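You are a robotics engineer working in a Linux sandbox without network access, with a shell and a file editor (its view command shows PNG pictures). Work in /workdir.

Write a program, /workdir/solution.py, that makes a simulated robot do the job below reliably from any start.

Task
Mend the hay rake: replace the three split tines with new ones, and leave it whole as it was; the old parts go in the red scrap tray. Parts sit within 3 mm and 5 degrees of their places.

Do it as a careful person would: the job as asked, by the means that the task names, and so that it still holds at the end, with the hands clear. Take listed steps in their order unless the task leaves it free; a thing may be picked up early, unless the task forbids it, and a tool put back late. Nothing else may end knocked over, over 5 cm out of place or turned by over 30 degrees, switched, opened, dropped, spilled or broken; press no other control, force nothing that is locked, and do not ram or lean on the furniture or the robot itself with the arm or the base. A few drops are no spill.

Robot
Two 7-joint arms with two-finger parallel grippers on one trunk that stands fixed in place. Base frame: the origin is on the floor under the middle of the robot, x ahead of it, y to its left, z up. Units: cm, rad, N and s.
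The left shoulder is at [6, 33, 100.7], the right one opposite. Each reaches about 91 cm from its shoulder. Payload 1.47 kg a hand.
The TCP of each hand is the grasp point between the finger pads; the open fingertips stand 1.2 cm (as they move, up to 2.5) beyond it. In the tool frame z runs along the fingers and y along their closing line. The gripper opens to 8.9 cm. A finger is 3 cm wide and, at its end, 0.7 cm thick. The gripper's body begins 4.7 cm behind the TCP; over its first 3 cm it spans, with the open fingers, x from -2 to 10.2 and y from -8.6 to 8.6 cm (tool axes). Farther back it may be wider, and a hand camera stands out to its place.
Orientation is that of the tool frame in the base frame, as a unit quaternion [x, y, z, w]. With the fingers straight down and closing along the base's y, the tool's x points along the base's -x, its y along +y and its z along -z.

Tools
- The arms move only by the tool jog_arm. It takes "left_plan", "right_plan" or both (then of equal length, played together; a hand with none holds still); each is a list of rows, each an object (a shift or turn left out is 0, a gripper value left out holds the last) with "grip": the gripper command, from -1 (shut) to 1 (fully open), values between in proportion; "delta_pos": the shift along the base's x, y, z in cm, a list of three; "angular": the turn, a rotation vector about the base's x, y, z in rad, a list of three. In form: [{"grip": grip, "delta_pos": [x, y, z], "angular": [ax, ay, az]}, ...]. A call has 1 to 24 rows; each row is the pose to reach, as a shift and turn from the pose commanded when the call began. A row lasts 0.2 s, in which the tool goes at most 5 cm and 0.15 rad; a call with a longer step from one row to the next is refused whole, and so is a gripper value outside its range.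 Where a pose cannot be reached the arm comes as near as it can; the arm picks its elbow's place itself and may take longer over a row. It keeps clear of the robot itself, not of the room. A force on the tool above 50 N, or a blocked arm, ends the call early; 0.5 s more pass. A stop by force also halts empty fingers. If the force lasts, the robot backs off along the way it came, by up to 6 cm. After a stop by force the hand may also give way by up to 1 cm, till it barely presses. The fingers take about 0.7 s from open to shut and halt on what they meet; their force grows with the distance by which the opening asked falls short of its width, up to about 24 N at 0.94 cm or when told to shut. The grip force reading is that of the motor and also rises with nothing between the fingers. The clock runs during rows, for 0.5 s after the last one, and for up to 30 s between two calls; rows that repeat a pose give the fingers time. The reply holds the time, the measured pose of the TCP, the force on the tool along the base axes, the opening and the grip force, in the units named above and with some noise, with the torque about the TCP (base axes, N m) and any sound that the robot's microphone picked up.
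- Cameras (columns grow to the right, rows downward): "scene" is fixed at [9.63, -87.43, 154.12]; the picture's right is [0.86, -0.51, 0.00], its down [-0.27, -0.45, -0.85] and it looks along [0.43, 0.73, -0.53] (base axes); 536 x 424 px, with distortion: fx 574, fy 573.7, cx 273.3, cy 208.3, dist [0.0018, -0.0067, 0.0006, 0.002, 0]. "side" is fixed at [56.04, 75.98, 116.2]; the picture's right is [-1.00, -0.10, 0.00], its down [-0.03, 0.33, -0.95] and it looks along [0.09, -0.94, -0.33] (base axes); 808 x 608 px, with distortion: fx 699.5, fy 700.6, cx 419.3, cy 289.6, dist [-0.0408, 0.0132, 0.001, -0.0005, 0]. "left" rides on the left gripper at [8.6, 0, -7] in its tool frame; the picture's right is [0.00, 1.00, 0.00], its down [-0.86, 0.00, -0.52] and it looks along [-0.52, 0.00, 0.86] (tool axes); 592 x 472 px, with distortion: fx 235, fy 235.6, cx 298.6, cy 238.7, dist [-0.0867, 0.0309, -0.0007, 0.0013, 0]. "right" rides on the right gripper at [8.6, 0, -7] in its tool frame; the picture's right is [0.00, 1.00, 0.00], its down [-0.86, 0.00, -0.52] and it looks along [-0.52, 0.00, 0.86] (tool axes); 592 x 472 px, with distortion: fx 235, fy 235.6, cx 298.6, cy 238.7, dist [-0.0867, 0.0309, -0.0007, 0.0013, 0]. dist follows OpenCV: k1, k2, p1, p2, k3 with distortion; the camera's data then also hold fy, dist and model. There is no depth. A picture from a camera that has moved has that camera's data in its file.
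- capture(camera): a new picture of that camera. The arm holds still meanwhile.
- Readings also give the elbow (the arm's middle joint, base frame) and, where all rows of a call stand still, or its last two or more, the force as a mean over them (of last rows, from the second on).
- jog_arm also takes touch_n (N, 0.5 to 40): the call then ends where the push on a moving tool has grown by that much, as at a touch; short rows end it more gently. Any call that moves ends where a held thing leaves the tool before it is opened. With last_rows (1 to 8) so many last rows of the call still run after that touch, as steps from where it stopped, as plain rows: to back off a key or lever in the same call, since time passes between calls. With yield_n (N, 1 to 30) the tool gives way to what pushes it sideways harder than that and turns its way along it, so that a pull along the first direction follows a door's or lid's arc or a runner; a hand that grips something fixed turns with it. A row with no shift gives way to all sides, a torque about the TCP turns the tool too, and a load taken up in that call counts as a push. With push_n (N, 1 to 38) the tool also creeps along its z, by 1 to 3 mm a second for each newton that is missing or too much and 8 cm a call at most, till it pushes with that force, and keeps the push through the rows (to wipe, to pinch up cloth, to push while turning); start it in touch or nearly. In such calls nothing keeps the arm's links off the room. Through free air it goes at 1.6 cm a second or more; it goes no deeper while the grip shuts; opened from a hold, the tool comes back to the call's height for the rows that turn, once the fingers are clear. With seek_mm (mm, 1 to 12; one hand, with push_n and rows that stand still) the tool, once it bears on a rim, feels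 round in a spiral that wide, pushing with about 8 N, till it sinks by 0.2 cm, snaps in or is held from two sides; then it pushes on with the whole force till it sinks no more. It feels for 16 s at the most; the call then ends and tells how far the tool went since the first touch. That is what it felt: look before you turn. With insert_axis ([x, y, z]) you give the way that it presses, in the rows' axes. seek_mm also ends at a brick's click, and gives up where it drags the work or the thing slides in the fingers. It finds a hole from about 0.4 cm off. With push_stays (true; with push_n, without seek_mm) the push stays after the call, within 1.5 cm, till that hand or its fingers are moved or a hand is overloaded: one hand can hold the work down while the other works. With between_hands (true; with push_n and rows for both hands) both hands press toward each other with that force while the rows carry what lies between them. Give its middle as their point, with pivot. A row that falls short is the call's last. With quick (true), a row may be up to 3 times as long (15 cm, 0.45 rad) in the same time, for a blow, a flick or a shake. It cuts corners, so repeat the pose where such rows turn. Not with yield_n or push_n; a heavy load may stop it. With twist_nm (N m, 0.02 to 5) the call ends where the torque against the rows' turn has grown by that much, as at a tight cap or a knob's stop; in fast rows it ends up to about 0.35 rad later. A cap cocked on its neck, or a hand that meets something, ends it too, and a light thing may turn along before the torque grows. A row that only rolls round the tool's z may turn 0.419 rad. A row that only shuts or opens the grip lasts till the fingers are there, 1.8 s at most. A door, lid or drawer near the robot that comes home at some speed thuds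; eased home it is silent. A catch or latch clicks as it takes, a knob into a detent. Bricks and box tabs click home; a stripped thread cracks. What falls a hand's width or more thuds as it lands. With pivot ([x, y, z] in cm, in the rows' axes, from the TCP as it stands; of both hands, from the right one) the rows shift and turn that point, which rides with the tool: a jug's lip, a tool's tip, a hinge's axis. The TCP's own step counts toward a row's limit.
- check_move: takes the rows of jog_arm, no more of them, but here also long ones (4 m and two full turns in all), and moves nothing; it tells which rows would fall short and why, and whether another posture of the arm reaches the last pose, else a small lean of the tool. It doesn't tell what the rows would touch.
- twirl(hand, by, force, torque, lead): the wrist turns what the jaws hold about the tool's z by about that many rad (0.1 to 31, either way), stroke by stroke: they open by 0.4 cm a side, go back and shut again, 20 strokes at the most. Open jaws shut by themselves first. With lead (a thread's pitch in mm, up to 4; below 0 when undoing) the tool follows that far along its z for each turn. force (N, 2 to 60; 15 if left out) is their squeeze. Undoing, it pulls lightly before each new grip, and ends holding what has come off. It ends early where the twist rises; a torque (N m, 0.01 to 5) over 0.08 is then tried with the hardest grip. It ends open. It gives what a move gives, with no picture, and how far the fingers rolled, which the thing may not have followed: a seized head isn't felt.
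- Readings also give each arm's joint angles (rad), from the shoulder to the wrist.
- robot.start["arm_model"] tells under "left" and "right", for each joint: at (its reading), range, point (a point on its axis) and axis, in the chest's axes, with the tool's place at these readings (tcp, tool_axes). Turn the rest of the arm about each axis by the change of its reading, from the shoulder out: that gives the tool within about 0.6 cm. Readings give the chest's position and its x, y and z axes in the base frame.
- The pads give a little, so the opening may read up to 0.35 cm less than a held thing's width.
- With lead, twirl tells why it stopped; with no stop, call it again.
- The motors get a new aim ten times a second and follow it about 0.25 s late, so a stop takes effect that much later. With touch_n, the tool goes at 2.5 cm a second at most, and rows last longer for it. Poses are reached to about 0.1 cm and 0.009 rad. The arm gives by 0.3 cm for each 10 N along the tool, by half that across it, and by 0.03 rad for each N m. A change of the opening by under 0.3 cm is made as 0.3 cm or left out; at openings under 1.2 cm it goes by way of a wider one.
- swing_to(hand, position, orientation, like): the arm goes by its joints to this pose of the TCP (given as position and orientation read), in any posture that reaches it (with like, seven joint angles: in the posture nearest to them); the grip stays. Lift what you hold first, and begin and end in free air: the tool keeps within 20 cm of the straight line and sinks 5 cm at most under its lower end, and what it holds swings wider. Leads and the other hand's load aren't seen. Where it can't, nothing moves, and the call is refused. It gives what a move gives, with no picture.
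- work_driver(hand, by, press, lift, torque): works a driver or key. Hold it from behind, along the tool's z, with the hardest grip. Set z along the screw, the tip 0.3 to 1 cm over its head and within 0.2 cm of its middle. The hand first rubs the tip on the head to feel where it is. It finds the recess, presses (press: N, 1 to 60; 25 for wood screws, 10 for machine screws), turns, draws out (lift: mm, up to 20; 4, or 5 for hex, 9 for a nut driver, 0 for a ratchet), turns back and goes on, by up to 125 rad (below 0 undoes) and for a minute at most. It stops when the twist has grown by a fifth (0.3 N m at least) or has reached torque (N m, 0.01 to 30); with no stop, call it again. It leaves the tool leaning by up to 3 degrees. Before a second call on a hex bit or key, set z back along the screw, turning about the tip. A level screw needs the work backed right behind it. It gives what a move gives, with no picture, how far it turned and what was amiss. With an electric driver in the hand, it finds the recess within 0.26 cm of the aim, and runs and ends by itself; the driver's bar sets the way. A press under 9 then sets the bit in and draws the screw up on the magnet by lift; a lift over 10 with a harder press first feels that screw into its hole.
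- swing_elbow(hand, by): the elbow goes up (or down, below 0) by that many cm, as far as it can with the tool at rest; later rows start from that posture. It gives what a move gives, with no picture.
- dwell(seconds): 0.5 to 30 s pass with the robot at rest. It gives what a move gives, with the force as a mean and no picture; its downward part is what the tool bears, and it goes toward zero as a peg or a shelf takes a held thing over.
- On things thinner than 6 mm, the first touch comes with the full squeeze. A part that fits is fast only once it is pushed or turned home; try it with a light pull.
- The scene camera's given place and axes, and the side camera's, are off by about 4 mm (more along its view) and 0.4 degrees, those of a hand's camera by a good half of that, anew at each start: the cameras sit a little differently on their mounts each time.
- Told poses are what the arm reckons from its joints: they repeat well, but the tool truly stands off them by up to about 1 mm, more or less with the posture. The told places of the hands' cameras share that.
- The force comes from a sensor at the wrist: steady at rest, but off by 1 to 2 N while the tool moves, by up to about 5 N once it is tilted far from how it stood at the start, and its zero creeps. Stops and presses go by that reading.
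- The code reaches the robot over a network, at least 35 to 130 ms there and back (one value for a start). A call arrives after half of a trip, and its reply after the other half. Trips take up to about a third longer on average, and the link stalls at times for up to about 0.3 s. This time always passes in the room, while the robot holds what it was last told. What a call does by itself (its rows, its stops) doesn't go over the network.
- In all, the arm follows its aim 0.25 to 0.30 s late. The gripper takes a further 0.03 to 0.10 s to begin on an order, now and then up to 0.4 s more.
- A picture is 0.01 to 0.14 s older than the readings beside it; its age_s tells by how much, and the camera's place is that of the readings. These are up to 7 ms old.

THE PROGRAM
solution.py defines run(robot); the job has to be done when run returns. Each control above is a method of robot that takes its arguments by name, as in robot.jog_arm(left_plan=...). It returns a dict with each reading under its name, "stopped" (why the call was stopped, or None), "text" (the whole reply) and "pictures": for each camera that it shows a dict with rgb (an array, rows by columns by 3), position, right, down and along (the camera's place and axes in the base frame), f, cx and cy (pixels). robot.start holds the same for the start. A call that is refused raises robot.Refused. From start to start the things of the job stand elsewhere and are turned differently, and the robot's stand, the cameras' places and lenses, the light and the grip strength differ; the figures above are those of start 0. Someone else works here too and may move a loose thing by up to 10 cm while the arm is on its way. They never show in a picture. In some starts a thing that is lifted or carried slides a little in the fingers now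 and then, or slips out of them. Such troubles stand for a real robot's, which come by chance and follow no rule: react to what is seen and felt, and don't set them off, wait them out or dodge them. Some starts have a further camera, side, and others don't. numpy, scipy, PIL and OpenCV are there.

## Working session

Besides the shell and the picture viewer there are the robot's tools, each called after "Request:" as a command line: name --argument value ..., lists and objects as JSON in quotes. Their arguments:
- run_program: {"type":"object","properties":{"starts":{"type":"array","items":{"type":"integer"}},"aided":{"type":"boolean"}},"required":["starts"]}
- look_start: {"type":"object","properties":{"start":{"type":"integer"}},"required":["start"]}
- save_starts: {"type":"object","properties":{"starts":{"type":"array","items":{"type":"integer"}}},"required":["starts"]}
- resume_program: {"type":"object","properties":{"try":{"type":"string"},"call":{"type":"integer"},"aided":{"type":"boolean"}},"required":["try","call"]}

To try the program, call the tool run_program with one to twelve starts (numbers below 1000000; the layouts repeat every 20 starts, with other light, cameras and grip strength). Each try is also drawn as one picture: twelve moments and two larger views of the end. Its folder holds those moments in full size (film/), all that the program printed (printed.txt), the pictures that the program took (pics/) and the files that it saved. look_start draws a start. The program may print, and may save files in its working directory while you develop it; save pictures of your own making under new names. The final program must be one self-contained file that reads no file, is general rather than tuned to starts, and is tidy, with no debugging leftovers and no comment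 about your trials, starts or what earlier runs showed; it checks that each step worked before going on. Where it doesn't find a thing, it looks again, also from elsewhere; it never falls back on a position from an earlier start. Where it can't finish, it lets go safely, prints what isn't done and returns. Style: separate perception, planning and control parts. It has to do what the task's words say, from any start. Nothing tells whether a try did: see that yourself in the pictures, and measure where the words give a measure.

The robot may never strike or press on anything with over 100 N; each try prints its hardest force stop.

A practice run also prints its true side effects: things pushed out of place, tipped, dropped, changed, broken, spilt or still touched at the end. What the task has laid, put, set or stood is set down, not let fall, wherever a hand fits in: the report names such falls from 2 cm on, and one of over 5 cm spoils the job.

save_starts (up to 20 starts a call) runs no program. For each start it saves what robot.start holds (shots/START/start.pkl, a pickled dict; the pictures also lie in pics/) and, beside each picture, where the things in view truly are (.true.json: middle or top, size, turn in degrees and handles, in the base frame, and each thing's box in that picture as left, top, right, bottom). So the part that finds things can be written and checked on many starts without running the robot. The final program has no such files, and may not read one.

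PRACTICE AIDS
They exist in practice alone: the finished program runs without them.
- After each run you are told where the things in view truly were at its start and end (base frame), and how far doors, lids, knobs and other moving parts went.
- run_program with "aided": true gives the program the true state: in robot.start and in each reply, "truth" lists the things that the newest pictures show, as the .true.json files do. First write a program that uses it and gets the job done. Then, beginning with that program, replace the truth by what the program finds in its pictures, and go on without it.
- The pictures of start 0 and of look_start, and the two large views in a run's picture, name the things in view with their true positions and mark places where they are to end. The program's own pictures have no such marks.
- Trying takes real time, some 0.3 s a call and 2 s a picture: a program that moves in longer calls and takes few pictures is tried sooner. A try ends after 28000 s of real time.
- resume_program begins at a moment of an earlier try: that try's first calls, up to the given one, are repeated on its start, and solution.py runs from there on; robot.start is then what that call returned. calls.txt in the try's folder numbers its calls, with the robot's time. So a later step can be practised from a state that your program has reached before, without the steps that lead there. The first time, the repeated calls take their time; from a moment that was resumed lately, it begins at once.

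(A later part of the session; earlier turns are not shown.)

```bash
cd /workdir/dev; cat p2_plan.py p3_ctrl.py
```

```text
# ------------------------------------------------------------------------------------ planning

TRAVEL_Z = 99.0          # at this height a hand and the tine in it pass over the rake
GRIP_OPENING, RELEASE_OPENING = 3.4, 2.2
ANY_ROLL = (-1.8, 1.8)   # wrist rolls from which every posture is found
PULL_TILT = 45 * DEG     # pulled at this slant, a tine can be laid down flat at the opposite one
UPRIGHT_SLANTS = (45 * DEG, 52 * DEG)                       # grips that can stand a lying tine up
OTHER_SLANTS = tuple(np.array([90, -90, 65, -65, 120, -120, -45]) * DEG)


def tool_axes(azimuth, tilt):
    """Fingers pointing down, swung by `tilt` toward `azimuth`; the camera is behind them."""
    return turn(azimuth * UP) @ turn([0, -tilt, 0]) @ np.diag([-1.0, 1.0, -1.0])


class Kinematics:
    """One arm's joints, from the robot's own description of them."""

    def __init__(self, start, hand):
        model, chest = start["arm_model"][hand], np.array(start["chest position"])
        self.hand = hand
        self.zero, self.limits = np.array(model["at"]), np.array(model["range"])
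        self.points, self.axes = np.array(model["point"]) + chest, unit(model["axis"])
        self.tool = Pose(np.array(model["tcp"]) + chest,
                         Rotation.from_matrix(np.array(model["tool_axes"]).T).as_matrix())
        self.shoulder = self.points[0]

    def forward(self, angles):
        """The tool's pose, and each joint's place and axis, at these joint angles."""
        turns = turn(self.axes * (angles - self.zero)[:, None])
        rotation, shift, points, axes = np.eye(3), np.zeros(3), [], []
        for point, axis, own in zip(self.points, self.axes, turns):
            points.append(rotation @ point + shift)
            axes.append(rotation @ axis)
            shift = shift + rotation @ (point - own @ point)
            rotation = rotation @ own
        pose = Pose(rotation @ self.tool.point + shift, rotation @ self.tool.axes)
        return pose, np.array(points), np.array(axes)

    def solve(self, pose, roll):
        """Joint angles for a pose, elbow up, starting from this roll of the wrist; or None."""
        swing = bearing(pose.point - self.shoulder) * self.axes[0][2]
        angles = np.array([swing, 0.5, 0.0, 1.8, 0.0, 1.0, roll])
        for step in range(50):
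            now, points, axes = self.forward(angles)
            error = np.r_[pose.point - now.point, 30 * turn_between(now.axes, pose.axes)]
            if step > 8 and np.linalg.norm(error) < 0.1:
                return angles
            jacobian = np.vstack([np.cross(axes, now.point - points).T, 30 * axes.T])
            wish = np.zeros(7)
            wish[2] = -0.3 * angles[2] * (step < 12)
            change = wish + jacobian.T @ np.linalg.solve(jacobian @ jacobian.T + np.eye(6),
                                                         error - jacobian @ wish)
            change *= min(1.0, 0.4 / (np.abs(change).max() + 1e-9))
            angles = np.clip(angles + change, self.limits[:, 0] + 0.1, self.limits[:, 1] - 0.1)
        return None

    def posture(self, pose, rolls=(-1.8,)):
        """The easiest posture for a pose, as (strain, joint angles); no angles if out of reach."""
        best = (math.inf, None)
        for roll in rolls:
            angles = self.solve(pose, roll)
            if angles is None:
                continue
            _, points, _ = self.forward(angles)
            upper, fore = unit(points[3] - points[1]), unit(points[5] - points[3])
            bend = math.acos(np.clip(upper @ fore, -1, 1))
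            room = np.minimum(angles - self.limits[:, 0], self.limits[:, 1] - angles).min()
            strain = (6 * max(0, 0.9 - bend) + 6 * max(0, 0.45 - room)
                      + 4 * max(0, 0.5 - angles[5]) + 0.5 * abs(angles[2])
                      + 0.6 * (roll > 0) + 3 * (angles[6] * roll < -2))
            if bend > 0.35 and strain < best[0]:
                best = (strain, angles)
        return best

    def strain(self, pose, rolls=(-1.8,)):
        """How hard it is to come down from the height of travel to a pose."""
        low = self.posture(pose, rolls)[0]
        return low if low == math.inf else max(low, self.posture(pose.raised_to(TRAVEL_Z), rolls)[0])


def clearance(poses, opening, obstacles):
    """The least gap between the hand, at any of these poses, and the obstacles."""
    boxes, least = hand_boxes(opening), math.inf
    for pose in poses:
        local = ((obstacles[:, :3] - pose.point) @ pose.axes)[:, None]
        outside = np.maximum(np.maximum(boxes[:, 0] - local, local - boxes[:, 1]), 0)
        least = min(least, (np.linalg.norm(outside, axis=2).min(1) - obstacles[:, 3]).min(initial=least))
        rise = boxes[boxes[:, 1, 2] < -2.5] * pose.axes[2]       # the fingers may touch the bench
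        least = min(least, pose.point[2] + rise.min(1).sum(1).min() - BENCH_Z)
    return least


def crowding(gap, wanted=1.2):
    """What a narrow gap costs; one that is too narrow rules the pose out."""
    return math.inf if gap < 0.15 else 3 * max(0.0, wanted - gap)


def cheapest(options, what):
    """The thing of the cheapest (cost, thing) pair."""
    cost, thing = min(options, key=lambda pair: pair[0], default=(math.inf, None))
    note("plan", what, cost)
    if cost == math.inf:
        raise Trouble(f"there is no way to {what}")
    return thing


def slant_of(held):
    """The tilt of the tool at which a held tine stands upright."""
    return math.atan2(-held.axis[0], -held.axis[2])


def pull_pose(seat, azimuth):
    """The slanted grip round the straight part of a tine that stands in the rake."""
    return Pose(at_height(seat.foot, BEAM_TOP + 4.3) - 1.1 * heading(azimuth),
                tool_axes(azimuth, PULL_TILT))


def plan_pull(arm, rake, index, obstacles):
    """Azimuths from which this arm can pull a tine, as (cost, azimuth)."""
    options = []
    for offset in np.arange(-36, 37, 12) * DEG:
        azimuth = bearing(rake.across) + offset
        pose = pull_pose(rake.seat(index), azimuth)
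        cost = crowding(clearance([pose, pose.backed(2), pose.shifted(3 * UP)], GRIP_OPENING, obstacles))
        if cost < math.inf:
            cost += abs(offset) + arm.strain(pose)
        options.append((cost, azimuth))
    return options


def flat_pose(held, middle, azimuth, lean=0.0):
    """The pose with a held tine level over a point of a floor, and the fingertips on that floor.

    `lean` is the hand's roll round the tine.
    """
    tilt = slant_of(held) - math.copysign(math.pi / 2, slant_of(held))
    axes = turn(lean * heading(azimuth)) @ tool_axes(azimuth, tilt)
    drop = max(np.abs(axes[2]) @ (1.5, TINE_RADIUS + 0.7, finger_reach(2 * TINE_RADIUS)),
               TINE_RADIUS - (axes @ held.middle)[2])
    return Pose(at_height(middle - axes @ held.middle, middle[2] + drop), axes)


def tray_places(tray, held, azimuth, lean, scrap, obstacles):
    """Poses of one attitude that lay a held tine flat in the tray, as (cost, pose), the best first.

    A tine goes clear of the scrap and as far into a corner as it can, to leave room for the next.
    """
    places = []
    for along, across in itertools.product((-2.5, 0, 2.5), np.linspace(-3.2, 3.2, 17)):
        pose = flat_pose(held, tray.point(along, across, TRAY_FLOOR), azimuth, lean)
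        tine = pose.to_base(held)
        line = tine.at(np.linspace(0, TINE_LENGTH, 12))
        if (np.abs(tray.local(line)) < np.subtract(TRAY_INNER, 1.1)).all():
            gap = clearance([pose.shifted(rise * UP) for rise in (0, 3, 7)], RELEASE_OPENING, obstacles)
            beside = np.linalg.norm(line[:, None, :2] - scrap[:, :2], axis=2).min(initial=1.2)
            places.append((crowding(gap, 0.4) + 4 * max(0.0, 0.6 - clearance([pose], 2 * TINE_RADIUS, scrap))
                           + 1.5 * (1.2 - beside) + 0.3 * (3.2 - abs(across))
                           + 0.05 * (2.5 + along * tray.along @ tine.axis), pose))
    return sorted(places, key=lambda pair: pair[0])


def plan_lay(arm, tray, held, scrap, obstacles):
    """Poses that lay a held tine flat in the tray, as (cost, pose)."""
    options = []
    obstacles = obstacles[np.linalg.norm(obstacles[:, :2] - tray.middle[:2], axis=1) < 35]
    obstacles[obstacles[:, 2] > TRAY_RIM, 3] += 0.8         # only the tray's own walls may come close
    for skew, lean, side in itertools.product(np.array([0, -10, 10, -20, 20, -35, 35, -50, 50]) * DEG,
                                              np.array([0, -10, 10, -20, 20]) * DEG, (0, math.pi)):
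        azimuth, awkward = tray.angle + side + skew, 4 * abs(skew) + 2 * abs(lean)
        if (all(cost > awkward for cost, _ in options)
                and arm.strain(flat_pose(held, tray.point(0, 0, TRAY_FLOOR), azimuth, lean), ANY_ROLL) < math.inf):
            options += [(cost + awkward + arm.strain(pose, ANY_ROLL), pose)
                        for cost, pose in tray_places(tray, held, azimuth, lean, scrap, obstacles)[:5]]
    return options


def pick_pose(tine, azimuth, tilt):
    """The grip from above round the straight part of a standing spare tine."""
    axes = tool_axes(azimuth, tilt)
    return Pose(tine.at(6.6) - axes[:, 2] * (1.0 - 0.9 * math.sin(tilt)), axes)


def upright_pose(held, foot, azimuth):
    """The pose that stands a held tine upright with its foot at that point."""
    axes = tool_axes(azimuth, slant_of(held))
    return Pose(foot - axes @ held.foot, axes)


def plan_insert(arm, seat, held, obstacles):
    """Azimuths from which this arm can set a held tine into its seat, as (cost, azimuth)."""
    options = []
    outward = bearing(seat.foot - arm.shoulder)
    for offset in np.arange(-10, 111, 10) * DEG:
        azimuth = outward + OUTWARD[arm.hand] * offset
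        pose = upright_pose(held, seat.foot, azimuth)
        cost = crowding(clearance([pose, pose.shifted(2 * UP)], RELEASE_OPENING + 0.6, obstacles))
        if cost < math.inf:
            cost += 0.5 * abs(offset - 40 * DEG) + arm.strain(pose)
        options.append((cost, azimuth))
    return options


def plan_pick(arm, tine, seat, around_tine, around_seat):
    """Grips for a standing spare that also suit its seat, as (cost, (azimuth, tilt))."""
    options = []
    outward = bearing(tine.foot - arm.shoulder)
    for tilt in np.array([0, 12, 24, 36]) * DEG:
        held = pick_pose(tine, 0, tilt).to_tool(tine)
        later = min(cost for cost, _ in plan_insert(arm, seat, held, around_seat))
        for offset in np.arange(20, 111, 10) * DEG:
            azimuth = outward + OUTWARD[arm.hand] * offset
            pose = pick_pose(tine, azimuth, tilt)
            cost = later + crowding(clearance([pose, pose.shifted(2 * UP), pose.shifted(5 * UP)],
                                              GRIP_OPENING, around_tine))
            if cost < math.inf:
                cost += (3 * tilt + 0.5 * abs(offset - 40 * DEG)
                         + arm.strain(pose))
            options.append((cost, (azimuth, tilt)))
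        if min(cost for cost, _ in options) < 1.0:
            break
    return options


def plan_press(arm, seat):
    """Poses with the shut fingertips on a seated tine's tip, as (cost, pose).

    A loaded arm gives away from its shoulder, so the fingers' broad side is laid that way.
    """
    options = []
    for offset in np.array([28, 45]) * DEG:
        azimuth = bearing(seat.foot - arm.shoulder) + OUTWARD[arm.hand] * offset
        pose = Pose(seat.at(TINE_LENGTH + finger_reach(0)), tool_axes(azimuth, 0))
        options.append((2 * offset + max(arm.posture(pose)[0], arm.posture(pose.shifted(6 * UP))[0]), pose))
    return options


def gather_pose(tine, floor, slant, lean, height, opening):
    """A grip round a loose tine, and how far the fingertips then reach past its axis.

    `slant` is the angle from the tine to the fingers, `lean` the hand's roll round the tine.
    """
    under = turn(lean * tine.axis) @ unit(tine.axis * tine.axis[2] - UP)
    ahead = math.copysign(1, slant) * under
    axes = np.array([ahead, np.cross(tine.axis, ahead), tine.axis]).T @ tool_axes(0, slant)
    corner = np.array([1.5 * np.clip(4 * under @ axes[:, 0], -1, 1), 0, finger_reach(1.4)])
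    point = tine.at(height) - axes @ corner
    lowest = point[2] + corner[2] * axes[2, 2] - np.abs(axes[2, :2]) @ (1.5, opening / 2 + 0.7)
    depth = min(1.4, (lowest - floor - 0.12) / -under[2])
    return Pose(point + depth * under, axes), depth


def plan_gather(arm, tine, floor, slants, obstacles):
    """Grips for a loose tine at these slants, as (cost, (slant, lean, height, opening))."""
    options = []
    for slant, lean in itertools.product(slants, np.array([0, -11, 11, -25, 25]) * DEG):
        strain = None
        for height, opening in itertools.product((3.2, 4.8, 5.8, 6.8), (3.0, 2.2)):
            pose, depth = gather_pose(tine, floor, slant, lean, height, opening)
            if depth < 0.2 or (slant in UPRIGHT_SLANTS and height < 5):
                continue
            cost = crowding(clearance([pose.shifted(rise * UP) for rise in (0, 2, 5, 9)], opening, obstacles), 0.8)
            if cost < math.inf:
                strain = arm.strain(pose, ANY_ROLL) if strain is None else strain
                options.append((cost + strain + 2 * abs(lean) + 4 * max(0, 0.55 - depth) + 0.2 * abs(height - 5.8)
                                + 0.5 * (3 - opening) + abs(math.cos(slant)), (slant, lean, height, opening)))
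    return options


def plan_turn_over(arm, rake, held, obstacles):
    """Poses that lay a held tine on the open bench, where it can be gripped anew to stand it up."""
    options = []
    for along, across, angle in itertools.product((0, -7, 7, -21, 21), (10, -12), np.arange(0, 360, 30) * DEG):
        pose = flat_pose(held, rake.point(along, across, BENCH_Z), rake.angle + angle)
        tine = pose.to_base(held)
        tine = Tine(at_height(tine.foot, BENCH_Z + TINE_RADIUS), tine.axis)
        again, _ = gather_pose(tine, BENCH_Z, UPRIGHT_SLANTS[0], 0, 5.8, 3.0)
        room = np.linalg.norm(tine_balls(tine)[:, None, :3] - obstacles[:, :3], axis=2).min()
        gap = min(room - 2, clearance([pose, again], GRIP_OPENING + 2, obstacles))
        if gap > 0.5:
            options.append((crowding(gap, 2) + 0.02 * abs(along) + arm.strain(pose, ANY_ROLL)
                            + arm.strain(again, ANY_ROLL), pose))
    return options


def survey_pose(hand, y, azimuth):
    """A pose high over the bench's near edge, looking across it; y and azimuth count outward."""
    side = OUTWARD[hand]
    return Pose(np.array([41.0, side * y, 107.0]), tool_axes(side * azimuth, 28 * DEG))


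def rest_pose(hand):
    side = OUTWARD[hand]
    return Pose(np.array([38.0, side * 44.0, 108.0]), tool_axes(side * 55 * DEG, 0))


def plan_looks(arm, target):
    """Three poses, a little apart, whose camera looks steeply down on a point of the bench."""
    azimuth = bearing(target - arm.shoulder) + OUTWARD[arm.hand] * 30 * DEG
    options = []
    for tilt in np.array([0, 15, 30]) * DEG:
        axes, poses = tool_axes(azimuth, tilt), []
        sight = axes @ [-math.sin(19 * DEG), 0, math.cos(19 * DEG)]
        camera = axes @ CAMERA_MOUNT
        point = target - camera - sight * (TRAVEL_Z + camera[2] - target[2]) / -sight[2]
        for ahead, aside in ((-2, -8), (4, 0), (-2, 8)):
            poses.append(Pose(point + ahead * heading(azimuth) + aside * axes[:, 1], axes))
        options.append((3 * tilt + max(arm.posture(pose)[0] for pose in poses), poses))
    return options


# ------------------------------------------------------------------------------------- control

MAX_ROWS, ROW_TURN = 24, 0.12


class Station:
    """The robot's calls, with its newest readings and what it has heard."""

    def __init__(self, robot):
        self.robot, self.readings, self.sounds = robot, robot.start, []

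    def call(self, name, **arguments):
        reply = getattr(self.robot, name)(**arguments)
        if "left_position" in reply:
            self.readings = reply
        self.sounds += [line for line in reply["text"].splitlines() if line.startswith("heard")]
        return reply

    def heard(self, word):
        return any(word in sound for sound in self.sounds)


class Arm(Kinematics):
    """One arm and its gripper."""

    def __init__(self, station, hand):
        super().__init__(station.robot.start, hand)
        self.station, self.mount_error = station, np.zeros(3)

    def reading(self, name):
        return self.station.readings[f"{self.hand}_{name}"]

    @property
    def pose(self):
        return Pose(np.array(self.reading("position")),
                    Rotation.from_quat(self.reading("orientation")).as_matrix())

    @property
    def opening(self):
        return self.reading("grip_width")

    @property
    def holds(self):
        return 0.5 < self.opening < 1.7 and self.reading("grasp_force") > 8

    def view(self):
        picture = self.station.call("capture", camera=self.hand)["pictures"][self.hand]
        return View(picture, self.pose, self.opening, self.mount_error)

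    def jog(self, rows, **options):
        """Plays rows; returns why they were stopped, if they were."""
        return self.station.call("jog_arm", **{f"{self.hand}_plan": rows}, **options)["stopped"]

    def force(self):
        """The steady force on the tool."""
        self.jog([{"delta_pos": [0, 0, 0]}] * 3)
        return np.array(self.reading("contact_force"))

    def set_opening(self, opening):
        grip = float(np.clip(2 * opening / FULL_OPENING - 1, -1, 1))
        self.jog([{"grip": grip}] * 3)

    def shift(self, shift, step=2.0, **options):
        count = min(MAX_ROWS, max(1, math.ceil(np.linalg.norm(shift) / step)))
        rows = [{"delta_pos": (np.asarray(shift) * (row + 1) / count).tolist()} for row in range(count)]
        return self.jog(rows, **options)

    def row_to(self, pose):
        now = self.pose
        return {"delta_pos": (pose.point - now.point).tolist(),
                "angular": turn_between(now.axes, pose.axes).tolist()}

    def is_at(self, pose, within=0.6):
        now = self.pose
        return (np.linalg.norm(pose.point - now.point) < within
                and np.linalg.norm(turn_between(now.axes, pose.axes)) < 0.06)

    def can_follow(self, poses):
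        rows = [self.row_to(pose) for pose in poses]
        try:
            return "short" not in self.station.call("check_move", **{f"{self.hand}_plan": rows})["text"]
        except self.station.robot.Refused:
            return False

    def follow(self, poses, step=3.0, **options):
        """Goes in straight lines through poses; returns why it was stopped, if it was."""
        path = [self.pose]
        for pose in poses:
            start = path[-1]
            shift, rotation = pose.point - start.point, turn_between(start.axes, pose.axes)
            count = max(1, math.ceil(max(np.linalg.norm(shift) / step, np.linalg.norm(rotation) / ROW_TURN)))
            path += [Pose(start.point + shift * part, turn(rotation * part) @ start.axes)
                     for part in np.arange(1, count + 1) / count]
        for first in range(1, len(path), MAX_ROWS):
            if not self.is_at(path[first - 1], 1.0):
                return "the arm fell short"
            stopped = self.jog([self.row_to(pose) for pose in path[first:first + MAX_ROWS]], **options)
            if stopped:
                return stopped
        return None

    def go(self, *poses, step=3.0, **options):
        """Goes through poses, and makes sure that it has come to the last one."""
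        stopped = self.follow(poses, step, **options)
        if not stopped and not self.is_at(poses[-1]) and self.is_at(poses[-1], 2.0):
            stopped = self.follow(poses[-1:], step, **options)      # it set out bent by a load
        if stopped or not self.is_at(poses[-1]):
            raise Trouble(f"the {self.hand} hand did not get there ({stopped or 'it fell short'})")

    def settle(self, pose):
        """Takes out what small error is left at a pose."""
        for _ in range(3):
            if np.linalg.norm(pose.point - self.pose.point) < 0.07:
                break
            self.go(pose)

    def swing(self, pose, angles):
        """Goes by the joints into a given posture; False if the robot will not."""
        try:
            self.station.call("swing_to", hand=self.hand, position=pose.point.tolist(),
                              orientation=Rotation.from_matrix(pose.axes).as_quat().tolist(),
                              like=angles.tolist())
        except self.station.robot.Refused:
            return False
        return self.is_at(pose)

    def travel(self, pose, then=(), height=TRAVEL_Z):
        """Goes up, over everything and down to a pose, in a posture that can go on to `then`."""
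        lifted, above = self.pose.raised_to(height), pose.raised_to(height)
        hub = self.hub(above)
        angles = self.posture(hub, ANY_ROLL)[1]
        if angles is None or abs(angles[6] - self.reading("joint angles")[6]) < 2.9:
            for way in ([], [hub], [self.hub(lifted), hub]):
                if self.can_follow([lifted, *way, above, pose, *then]):
                    return self.go(lifted, *way, above, pose)
        self.go(lifted)
        self.follow([self.hub(lifted)])
        if angles is None or not self.swing(hub, angles) or not self.can_follow([above, pose, *then]):
            raise Trouble(f"the {self.hand} arm finds no way there")
        return self.go(above, pose)

    def park(self):
        """Goes out of the other arm's way, and back into the usual posture."""
        pose = rest_pose(self.hand)
        if not self.is_at(pose):
            self.travel(pose)
        angles = self.posture(pose)[1]
        if np.abs(angles - self.reading("joint angles")).max() > 0.5:
            self.swing(pose, angles)

    def ease(self, rest, directions):
        """Gives way to what pushes the tool along these directions; False if nothing does."""
        push = np.transpose(directions) @ (directions @ (self.force() - rest))
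        size = np.linalg.norm(push)
        if size > 2:
            self.shift(push / size * np.clip(0.015 * size, 0.08, 0.3))
        return size > 2

    def hub(self, pose):
        """The same bearing as a pose, but high up and at an easy distance from the shoulder."""
        offset = at_height(pose.point - self.shoulder, 0)
        distance = np.clip(np.linalg.norm(offset), 40.0, 50.0)
        return Pose(at_height(self.shoulder + distance * unit(offset), TRAVEL_Z + 9), pose.axes)
```

```bash
cd /workdir/dev; cat p4_job.py; cat dbg.py drop.py
```

```text
# ------------------------------------------------------------------------------------- the job

SURVEYS = (((26, 22), (11, 0)), ((38, 45), (0, -15)))      # pairs of (y, azimuth in degrees)
TRIES = 4                                                  # how often one step may go wrong
# Where the foot is tried next if it meets the beam: (ahead, aside) from where the hole was seen.
PECKS = ((0, 0), (0.35, 0), (-0.35, 0), (0, 0.3), (0, -0.3), (0.7, 0), (-0.7, 0), (1.05, 0), (-1.05, 0))


class Job:
    """What is known of the bench, and the steps that mend the rake."""

    def __init__(self, robot):
        self.station = Station(robot)
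        self.arms = {hand: Arm(self.station, hand) for hand in HANDS}
        self.arm = self.arms["left"]            # the arm at work; the other one is parked
        self.held = self.taken_at = None        # the tine in its fingers, and where it was gripped
        self.rake = self.tray = self.leaflet = None
        self.seats, self.holes = [], {}         # what is in each hole; holes as seen from near by
        self.spares, self.block = [], []        # new tines in the block; the block's holes
        self.scrap, self.scrapped = np.zeros((0, 2)), 0     # where the tray is covered; by how many
        self.bumps = []                         # places in the tray where the hand met something
        self.loose, self.lost = [], []          # fallen tines: found ones; (split, where it fell)
        self.failures, self.checked = Counter(), False

    # -- keeping track

    def holes_with(self, *states):
        return [index for index, state in enumerate(self.seats) if state in states]

    def rake_shape(self, but=None):
        return rake_balls(self.rake, set(self.holes_with("sound", "split", "set")) - {but})

    def obstacles(self, seat=None, tine=None):
        """All that is on the bench, as balls; but for the tine in that seat, and that tine."""
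        parts = [self.rake_shape(seat), block_balls(self.block), tray_balls(self.tray)]
        parts += [tine_balls(other) for other in self.spares + self.loose if other is not tine]
        return np.vstack(parts + ([leaflet_balls(self.leaflet)] if self.leaflet else []))

    def in_tray(self, points):
        return (np.abs(self.tray.local(points)) < TRAY_OUTER).all()

    def use(self, hand):
        for other in HANDS:
            if other != hand:
                self.arms[other].park()
        self.arm = self.arms[hand]
        return self.arm

    def choose(self, plan, usual, what):
        """Plans a step for the usual hand, and for the other one if that is hard; takes the better."""
        options = [(cost, (usual, way)) for cost, way in plan(self.arms[usual])]
        if all(cost > 3 for cost, _ in options):
            other, = set(HANDS) - {usual}
            options += [(cost + 2, (other, way)) for cost, way in plan(self.arms[other])]
        hand, way = cheapest(options, what)
        return self.use(hand), way

    # -- looking

    def view(self):
        """A new picture, without the tine in the hand."""
        view = self.arm.view()
        return view.without(tine_balls(view.pose.to_base(self.held))) if self.held else view

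    def past_rake(self, views):
        return [view.without(self.rake_shape()) for view in views]

    def look_across(self, stations):
        views = []
        for hand in sorted(HANDS, key=lambda hand: hand != self.arm.hand):
            arm = self.use(hand)
            arm.set_opening(FULL_OPENING)
            for y, azimuth in stations:
                arm.travel(survey_pose(hand, y, azimuth * DEG))
                if not arm.mount_error.any():
                    arm.mount_error = find_mount_error([arm.view()])
                views.append(arm.view())
        return views

    def look_down(self, target):
        """Pictures of a place on the bench from above; with the hand at work if it holds a tine."""
        def plan(arm):
            return plan_looks(arm, at_height(target, BENCH_Z)) if arm is self.arm or not self.held else []

        arm, poses = self.choose(plan, self.arm.hand, "look there")
        views = []
        for pose in poses:
            arm.travel(pose)
            if not (self.held or views):
                arm.set_opening(FULL_OPENING)
            views.append(self.view())
        return views

    def survey(self):
        """Finds the rake, its split tines, the tray, the spares and the leaflet."""
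        views = []
        for stations in SURVEYS:
            views += self.look_across(stations)
            self.rake = find_rake(views)
            if self.rake:
                self.seats = [seat_state(views, self.rake, index) for index in range(RAKE_TINES)]
                rest = self.past_rake(views)
                self.tray, self.leaflet = find_tray(rest), find_leaflet(rest)
                self.note_spares(find_spares(rest))
                if self.tray and self.spares and len(self.holes_with("sound")) == RAKE_TINES - SPLIT_TINES:
                    return
        if not (self.rake and self.tray):
            raise Trouble("the rake or the red tray is not to be seen")

    def note_spares(self, spares):
        """Keeps the block's empty holes in mind for as long as the block has not been moved."""
        if any(all(np.linalg.norm(spare.foot - hole) > 1.5 for hole in self.block) for spare in spares):
            self.block = [spare.foot for spare in spares]
        self.spares = spares

    def check_tray(self, view):
        """Whether the tray is where it was; finds it again if it is not."""
        before, self.tray = self.tray, fit_tray(self.past_rake([view]), self.tray) or self.look_for_tray()
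        corners = [rim_points(tray, TRAY_OUTER, 0) for tray in (before, self.tray)]
        return np.abs(corners[0] - corners[1]).max() < 0.7

    def look_for_tray(self):
        tray = find_tray(self.past_rake(self.look_down(self.tray.middle)))
        if tray is None:
            raise Trouble("the red tray is no longer to be seen")
        return tray.moved((0, 0, math.pi * round((self.tray.angle - tray.angle) / math.pi)))

    def count_scrap(self, views):
        """Whether pictures from above show one more tine in the tray than before."""
        scrap = tray_contents(self.past_rake(views), self.tray)
        note("scrap", len(self.scrap), len(scrap))
        more = len(scrap) - len(self.scrap) > 0.3 * TINE_CELLS
        if more:
            self.scrap, self.scrapped = scrap, self.scrapped + 1
        return more

    def check_held(self):
        """Looks how the tine sits in the fingers; returns the picture without it."""
        if not self.arm.holds:
            raise Trouble("the tine is no longer in the hand")
        view = self.arm.view()
        self.held = find_held(view, self.held) or self.held
        return view.without(tine_balls(view.pose.to_base(self.held)))

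    # -- the steps

    def grip(self, tine):
        self.arm.set_opening(0)
        if not self.arm.holds:
            raise Trouble("the fingers did not close on the tine")
        self.taken_at = self.arm.pose
        self.held = self.taken_at.to_tool(tine).centred()

    def lift(self):
        self.arm.go(self.arm.pose.shifted(3 * UP), step=0.5)
        self.arm.go(self.arm.pose.shifted(5 * UP), step=1.5)
        self.check_held()

    def carry(self, pose, then):
        """Travels to a pose with the held tine clear of the rake, however far it hangs down."""
        height = RAKE_FOOT + TINE_LENGTH + np.linalg.norm(self.held.foot) + 3
        self.arm.travel(pose, [then], max(TRAVEL_Z, height))

    def pull(self, index):
        """Draws a split tine out of the beam."""
        arm, azimuth = self.choose(lambda arm: plan_pull(arm, self.rake, index, self.obstacles(index)),
                                   "right", "reach a split tine")
        pose = pull_pose(self.rake.seat(index), azimuth)
        arm.set_opening(GRIP_OPENING)
        arm.travel(pose.backed(7).shifted(7 * UP), then=[pose.backed(5), pose])
        views = [arm.view()]
        arm.go(pose.backed(5))
        views.append(arm.view())
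        near, _ = fit_rake(views, self.rake, [other for other in self.holes_with("sound", "split")
                                              if abs(other - index) <= 1])
        self.seats[index] = seat_state(views, near, index)
        if self.seats[index] != "split":
            raise Trouble("from near by, that is no split tine")
        pose = pull_pose(near.seat(index), azimuth)
        arm.go(pose.backed(4), pose, step=1, touch_n=8)
        arm.settle(pose)
        rest = arm.force()
        self.grip(Tine(near.seat(index).foot, UP, split=True))
        arm.ease(rest, pose.axes.T[1:2])
        twist = 4 * DEG * self.failures["pull", index]
        self.station.sounds.clear()
        arm.jog([{"delta_pos": [0, 0, 0.11 * row], "angular": [0, 0, twist * math.sin(row * math.pi / 6)]}
                 for row in range(1, 13)], pivot=at_height(near.seat(index).foot - pose.point, 0).tolist())
        if not self.station.heard("pop") and rest[2] - arm.force()[2] > 5:
            self.held = None
            raise Trouble("the split tine sits too tight")
        self.seats[index] = "nothing"
        arm.go(arm.pose.shifted(3.2 * UP), step=0.5)
        if find_hole([self.view()], near.seat(index).foot) is None and not self.station.heard("pop"):
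            self.seats[index], self.held = "split", None
            raise Trouble("the split tine stayed in its hole")

    def lower(self, pose):
        """Lowers the hand till it touches; returns how far above that pose this was."""
        stopped = self.arm.follow([pose.shifted(-0.8 * UP)], step=0.2, touch_n=3)
        if not self.arm.holds:
            raise Trouble(f"the tine is no longer in the hand ({stopped})")
        return self.arm.pose.point[2] - pose.point[2]

    def let_go(self):
        """Leaves a held tine lying, and lifts the hand; the tine counts as lost until it is seen."""
        self.arm.set_opening(RELEASE_OPENING)
        self.lost.insert(0, self.arm.pose.to_base(self.held))
        self.held = None
        self.station.call("dwell", seconds=1.5)             # it comes to rest between the fingers
        self.arm.shift(2 * UP, 0.4)
        self.arm.go(self.arm.pose.raised_to(TRAVEL_Z))
        self.arm.set_opening(FULL_OPENING)

    def discard(self):
        """Lays the split tine in the hand flat in the tray."""
        def over_tray():
            scrap = balls(self.tray.point(*np.vstack([self.scrap, *self.bumps]).T, TRAY_FLOOR + 0.9), 0.4)
            pose = cheapest(plan_lay(arm, self.tray, self.held, scrap, self.obstacles()), "reach the tray")
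            self.carry(pose.raised_to(TRAVEL_Z), pose)
            return pose

        arm = self.arm
        over_tray()
        self.check_tray(self.check_held())
        pose = over_tray()
        arm.go(pose.shifted(12 * UP))
        arm.go(pose.shifted(3 * UP), step=1, touch_n=6)
        if not self.check_tray(self.view()):
            raise Trouble("the tray has been moved")
        if self.lower(pose) > (0.8 if len(self.bumps) < 2 else 3.2):
            self.bumps.append(self.tray.local(pose.point))
            raise Trouble("the hand met something before it was down")
        self.bumps = []
        self.let_go()
        if self.count_scrap([arm.view()]):
            self.lost.pop(0)

    def take_spare(self, index):
        """Lifts a new tine out of the block, in a grip that suits the hole of that number."""
        def plan(arm):
            return [(cost, (spare, *grip)) for spare in self.spares
                    for cost, grip in plan_pick(arm, spare, self.rake.seat(index), self.obstacles(tine=spare),
                                                self.obstacles(tine=spare))]

        for stations in SURVEYS:
            if not self.spares:
                self.note_spares(find_spares(self.past_rake(self.look_across(stations))))
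        arm, (spare, azimuth, tilt) = self.choose(plan, "left", "get a new tine")
        arm.set_opening(GRIP_OPENING)
        arm.travel(pick_pose(spare, azimuth, tilt).shifted(14 * UP), then=[pick_pose(spare, azimuth, tilt)])
        for rise in (8, 0):
            self.note_spares(find_spares(self.past_rake([arm.view()])))
            same = [other for other in self.spares if np.linalg.norm(other.foot - spare.foot) < 1.5]
            if not same:
                raise Trouble("the new tine is not where it was")
            spare = same[0]
            pose = pick_pose(spare, azimuth, tilt)
            if clearance([pose], GRIP_OPENING, self.obstacles(tine=spare)) < 0:
                raise Trouble("there is less room round the new tine than it seemed")
            arm.go(Pose(at_height(pose.point, arm.pose.point[2] - 1), pose.axes), pose.shifted(rise * UP),
                   step=1, touch_n=6)
        arm.settle(pose)
        self.grip(spare)
        self.spares = [other for other in self.spares if other is not spare]
        self.lift()

    def insert(self, index):
        """Sets the new tine in the hand into an empty hole, and lets it go there."""
        arm, seat = self.arm, self.rake.seat(index)
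        azimuth = cheapest(plan_insert(arm, seat, self.held, self.obstacles()), "reach the hole")
        pose = upright_pose(self.held, seat.foot, azimuth)
        self.carry(pose.shifted(10 * UP), pose)
        views = [self.check_held()]
        arm.go(upright_pose(self.held, seat.at(6), azimuth), step=1, touch_n=5)
        hole = find_hole(views + [self.view()], seat.foot)
        if hole is None:
            raise Trouble("the empty hole is not to be seen")
        self.holes[index] = at_height(hole, RAKE_FOOT)
        self.station.sounds.clear()
        self.peck(self.holes[index], azimuth)
        arm.set_opening(RELEASE_OPENING + 0.6)
        self.seats[index], self.held = "sound" if self.station.heard("snap") else "set", None
        arm.go(arm.pose.shifted(9 * UP))

    def peck(self, foot, azimuth):
        """Tries the held tine at a hole and round it till it sinks in.

        Where its foot meets the beam instead, the height of that touch tells how far it juts out.
        """
        arm, pecks, rest = self.arm, list(PECKS), self.arm.force()
        for _ in PECKS:
            aim = Oblong(foot, azimuth).point(*pecks[0], RAKE_FOOT)
            home = upright_pose(self.held, aim, azimuth)
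            over = home.shifted((TENON_LENGTH + 1.5) * UP)
            if not arm.follow([over], step=1, touch_n=4):
                arm.settle(over)
            proud = self.sink(home, rest)
            if proud < 1.3:
                return
            arm.shift(2.5 * UP, 0.5)
            if abs(proud - TENON_LENGTH) > 0.4:
                self.held = lengthened(self.held, proud - TENON_LENGTH)
            else:
                pecks.pop(0)
        raise Trouble("the new tine does not go into the hole")

    def sink(self, home, rest):
        """Lowers a held tine, giving way to the hole's wall; returns how far above home it stops."""
        arm = self.arm
        for push in (3, 5, 5, 5, 5, 5):
            arm.shift((home.point[2] - 0.6 - arm.pose.point[2]) * UP, 0.2, touch_n=push)
            proud = arm.pose.point[2] - home.point[2]
            note("proud", proud)
            if not arm.holds:
                raise Trouble("the tine is no longer in the hand")
            if proud < 0.5 or arm.reading("contact_force")[2] - rest[2] > 12:
                break
            if not arm.ease(rest, np.eye(3)[:2]) and push > 3:
                break
        return proud

    def press(self, index):
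        """Presses a tine that stands in its hole with the shut fingertips till it snaps home."""
        seat = Tine(self.holes.get(index, self.rake.seat(index).foot), UP)
        arm, pose = self.choose(lambda arm: plan_press(arm, seat), self.arm.hand, "press the tine")
        arm.travel(pose.shifted(6 * UP), then=[pose], height=pose.point[2] + 6)
        tine, support = fit_tine([arm.view()], seat, np.diag([0.05, 0.05, 0.5]), 0.01 * np.eye(3)[:2], TENON_LENGTH)
        note("standing", support, tine.foot - seat.foot, tine.axis)
        if support < 0.5:
            self.seats[index] = "nothing"
            self.lost.append(seat)
            raise Trouble("the new tine does not stand in its hole")
        pose = Pose(at_height(tine.at(TINE_LENGTH), pose.point[2]), pose.axes)
        arm.set_opening(0)
        arm.settle(pose.shifted(2.5 * UP))
        rest = arm.force()
        self.station.sounds.clear()
        arm.shift(-3 * UP, 0.15, touch_n=4)
        for _ in range(25):
            push, proud = arm.reading("contact_force")[2] - rest[2], arm.pose.point[2] - pose.point[2]
            if self.station.heard("snap") or push > 38 or proud < -0.6:
                break
            arm.jog([{"delta_pos": [0, 0, -0.2]}] * 3)
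        note("pressed", push, proud, self.station.sounds)
        arm.shift(6 * UP)
        if not (self.station.heard("snap") or (push > 38 and proud < 0.25)):
            raise Trouble("the new tine did not go home")
        self.seats[index] = "sound"

    # -- fallen tines

    def search(self, lost):
        """Looks for a tine that has left the hand: near where it fell first, then farther off."""
        tries = self.failures["search", lost]
        views = self.look_across(SURVEYS[tries // 2]) if tries % 2 else self.look_down(lost.middle)
        if not (self.found_in(views, lost) or lost.split and self.count_scrap(self.look_down(self.tray.middle))):
            raise Trouble("a fallen tine is not to be seen")
        self.lost.remove(lost)

    def found_in(self, views, lost):
        """Notes where pictures show a fallen tine: in a hole, in the block or loose."""
        for index in self.holes_with("nothing"):
            state = seat_state(views, self.rake, index)
            if state == ("split" if lost.split else "sound") and segment_gap(lost, self.rake.seat(index)) < 12:
                self.seats[index] = "split" if lost.split else "set"
                return True
        views = self.past_rake(views)
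        self.tray = fit_tray(views, self.tray) or self.tray
        if not lost.split:
            spares = find_spares(views)
            if len(spares) + len(self.loose) >= len(self.holes_with("nothing")):
                self.note_spares(spares)
                return True
            for spare in spares:
                views = [view.without(tine_balls(spare)) for view in views]
        else:
            inside = self.tray.point(*np.mgrid[-8:9:2, -4:5:2].reshape(2, -1), TRAY_RIM - 1)
            views = [view.without(balls(inside, 1.5)) for view in views]
        for tine in find_loose(views, lost.split, lost.middle, 30):
            if not (tine.split and self.in_tray(tine.at([0.5, TINE_LENGTH - 0.5]))):
                self.loose.append(tine)
                return True
        return False

    def gather(self):
        """Picks a fallen tine up; a new one, if it can be, so that it can be stood upright."""
        tine = self.loose[0]
        floor = TRAY_FLOOR if self.in_tray(tine.middle) else BENCH_Z
        obstacles = self.obstacles(tine=tine)

        def plan(arm):
            direct = [] if tine.split else plan_gather(arm, tine, floor, UPRIGHT_SLANTS, obstacles)
            return direct + [(cost + (0 if tine.split else 5), grip)
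                             for cost, grip in plan_gather(arm, tine, floor, OTHER_SLANTS, obstacles)]

        self.loose, self.lost = self.loose[1:], [tine] + self.lost
        arm, grip = self.choose(plan, "right" if tine.split else self.arm.hand, "grip the fallen tine")
        note("grip", arm.hand, grip)
        pose, _ = gather_pose(tine, floor, *grip)
        arm.set_opening(FULL_OPENING)
        arm.travel(pose.raised_to(TRAVEL_Z), then=[pose])
        views = [arm.view()]
        arm.set_opening(grip[-1])
        arm.go(pose.shifted(7 * UP), step=1.5, touch_n=6)
        views = self.past_rake(views + [arm.view()])
        seen, support = fit_loose(views, tine)
        note("close", support, seen.middle - tine.middle, seen.axis @ tine.axis, foot_first(views, seen))
        if tine.split and seen.axis @ tine.axis < 0:
            seen = seen.reversed()
        if support < 0.5:
            raise Trouble("the fallen tine is not where it seemed")
        if seen.axis @ tine.axis < 0:
            self.loose, self.lost = [seen] + self.loose, self.lost[1:]
            raise Trouble("the fallen tine lies the other way round")
        pose, depth = gather_pose(seen, floor, *grip)
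        arm.go(pose.shifted(6 * UP), pose.shifted(2 * UP), step=1, touch_n=5)
        arm.settle(pose.shifted(2 * UP))
        if arm.follow([pose.shifted(-0.5 * UP * (depth < 1))], step=0.12, touch_n=2.5):
            arm.shift(0.15 * UP)
        note("gather height", arm.pose.point - pose.point)
        self.grip(seen)
        self.lost.pop(0)
        self.lift()

    def turn_over(self):
        """Lays a tine on the bench whose grip does not serve, to take it again."""
        pose = cheapest(plan_turn_over(self.arm, self.rake, self.held, self.obstacles()), "lay the tine down")
        self.carry(pose.shifted(14 * UP), pose)
        self.arm.go(pose.shifted(2 * UP), step=1, touch_n=6)
        self.lower(pose)
        self.let_go()
        self.failures = Counter({step: count for step, count in self.failures.items()
                                 if step[0] not in ("discard", "insert")})

    # -- the order of things

    def check(self):
        """Looks the finished work over, and notes what is amiss."""
        views = self.look_across(SURVEYS[0])
        self.seats = [seat_state(views, self.rake, index) for index in range(RAKE_TINES)]
        self.checked = True

    def next_step(self):
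        """The step that is due, as (name, arguments...); None if nothing more can be done."""
        empty = self.holes_with("nothing")[::-1]
        if self.held and self.held.split:
            due = [("discard",), ("turn_over",)]
        elif self.held:
            due = [("insert", index) for index in empty if -15 * DEG < slant_of(self.held) < 58 * DEG]
            due += [("turn_over",)]
        else:
            due = [("press", index) for index in self.holes_with("set")]
            due += [("gather",)] * len(self.loose) + [("search", tine) for tine in self.lost]
            due += [("pull", index) for index in self.holes_with("split")]
            due += [("take_spare", index) for index in empty] + [("check",)] * (not self.checked)
        return next((step for step in due if self.failures[step] < TRIES), None)

    def come_free(self):
        """After a step has gone wrong: notes a tine that has fallen, and lifts the hand clear."""
        arm = self.arm
        if self.held and not arm.holds:
            self.lost.insert(0, arm.pose.to_base(self.held))
            self.held = None
        if not self.held:
            arm.set_opening(max(arm.opening, RELEASE_OPENING))
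        arm.follow([arm.pose.raised_to(TRAVEL_Z)], step=1.5)

    def mend(self):
        self.survey()
        for _ in range(60):
            step = self.next_step()
            note("STEP", step)
            if step is None:
                break
            try:
                getattr(self, step[0])(*step[1:])
                self.failures[step] = 0
            except Trouble as trouble:
                print(f"{step[0]}: {trouble}")
                note("TROUBLE", trouble)
                self.failures[step] += 1
                self.come_free()

    def leave(self):
        """Puts a tine that is still in the hand back where it was taken, and parks both arms."""
        if self.held:
            self.arm.travel(self.taken_at.shifted(4 * UP), then=[self.taken_at])
            self.arm.follow([self.taken_at], step=0.2, touch_n=4)
            self.arm.set_opening(RELEASE_OPENING)
        for arm in self.arms.values():
            arm.park()

    def undone(self):
        left = [f"hole {index + 1} holds {'a loose tine' if state == 'set' else state}"
                for index, state in enumerate(self.seats) if state != "sound"]
        if self.scrapped < SPLIT_TINES:
            left.append(f"only {self.scrapped} of the split tines are in the tray")
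        return left


def run(robot):
    job = Job(robot)
    for part in (job.mend, job.leave):
        try:
            part()
        except (Trouble, robot.Refused) as trouble:
            print(f"Stopped: {trouble}")
    print("Not done: " + "; ".join(job.undone()) if job.undone() else "The rake is mended.")


# ---- development hooks
import json, time
np.set_printoptions(precision=2, suppress=True, linewidth=200)
LOG = open('log.txt', 'w')
def note(*a): print(*[round(float(x), 2) if isinstance(x, (float, np.floating)) else x for x in a], file=LOG, flush=True)
_call = Station.call
def call(st, name, **k):
    r = _call(st, name, **k); st.k = getattr(st, 'k', 0) + 1
    h = 'left' if ('left_plan' in k or k.get('hand') == 'left') else 'right'
    if name == 'check_move':
        if 'short' in r['text']: note('   check', r['text'][:200].replace('\n', ' '))
    elif name != 'capture':
        note(f"   #{st.k} {name[:3]} {h[0]} t={r['clock']} p={r[h+'_position']} F={r[h+'_contact_force']} w={r[h+'_grip_width']} g={r[h+'_grasp_force']} q={np.round(r[h+'_joint angles'],1).tolist()} {r['stopped'] or ''} {[l for l in r['text'].splitlines() if l.startswith('heard')] or ''}")
    else:
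        st.n = getattr(st, 'n', 0) + 1; h = k['camera']; T = r.get('truth', [])
        extra = ''
        c = [t for t in T if t['name'].endswith(' tine')]
        if c and 0.5 < st.readings[h+'_grip_width'] < 1.7:
            P = np.array(st.readings[h+'_position']); R = Rotation.from_quat(st.readings[h+'_orientation']).as_matrix()
            t = min(c, key=lambda t: np.linalg.norm(t['centre'] - P)); extra = f"INHAND {(t['centre']-P)@R} tilt {t['tilt']}"
        note(f'   #{st.k} cap', h, st.n, extra)
        json.dump(dict(camera=h, truth=T, readings={a: b for a, b in st.readings.items() if a.startswith(('left_', 'right_', 'clock'))}), open(f'cap{st.n:03d}.json', 'w'))
    return r
Station.call = call

# ---- fault injection (development only)
import random
_jog = Arm.jog
DROP = dict(left=None, rng=None, count=0, armed=True)
def jog(arm, rows, **options):
    if DROP['rng'] is None:
        DROP['rng'] = random.Random(int(arm.station.robot.start['pictures']['left']['rgb'].sum()) + SEED)
    rng = DROP['rng']
    if not arm.holds:
        DROP['left'] = None
        return _jog(arm, rows, **options)
    if DROP['left'] is None:
        DROP['left'] = rng.uniform(*SPAN) if DROP['armed'] else 1e9
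    P = np.array([r.get('delta_pos', [0, 0, 0]) for r in rows]); d = np.cumsum(np.linalg.norm(np.diff(np.vstack([[0, 0, 0], P]), axis=0), axis=1))
    if d[-1] < DROP['left'] or options:
        DROP['left'] -= d[-1] * (not options)
        return _jog(arm, rows, **options)
    r = int(np.searchsorted(d, DROP['left'])); DROP['left'] = None; DROP['armed'] = False
    rows = [dict(x) for x in (rows + [rows[-1]] * 3)[:r + 3]]
    for x in rows[max(r - 1, 0):]: x['grip'] = -0.5
    _jog(arm, rows); note('DROPPED', arm.pose.point); _jog(arm, [{'grip': -1}] * 3)
    return 'injected: the held thing left the tool'
Arm.jog = jog
def arming(name, on):
    f = getattr(Job, name)
    def g(self, *a):
        DROP['armed'] = on; return f(self, *a)
    setattr(Job, name, g)
SEED, SPAN = 0, (6, 52)
arming('pull', True); arming('take_spare', True); arming('gather', False); arming('peck', False)
```

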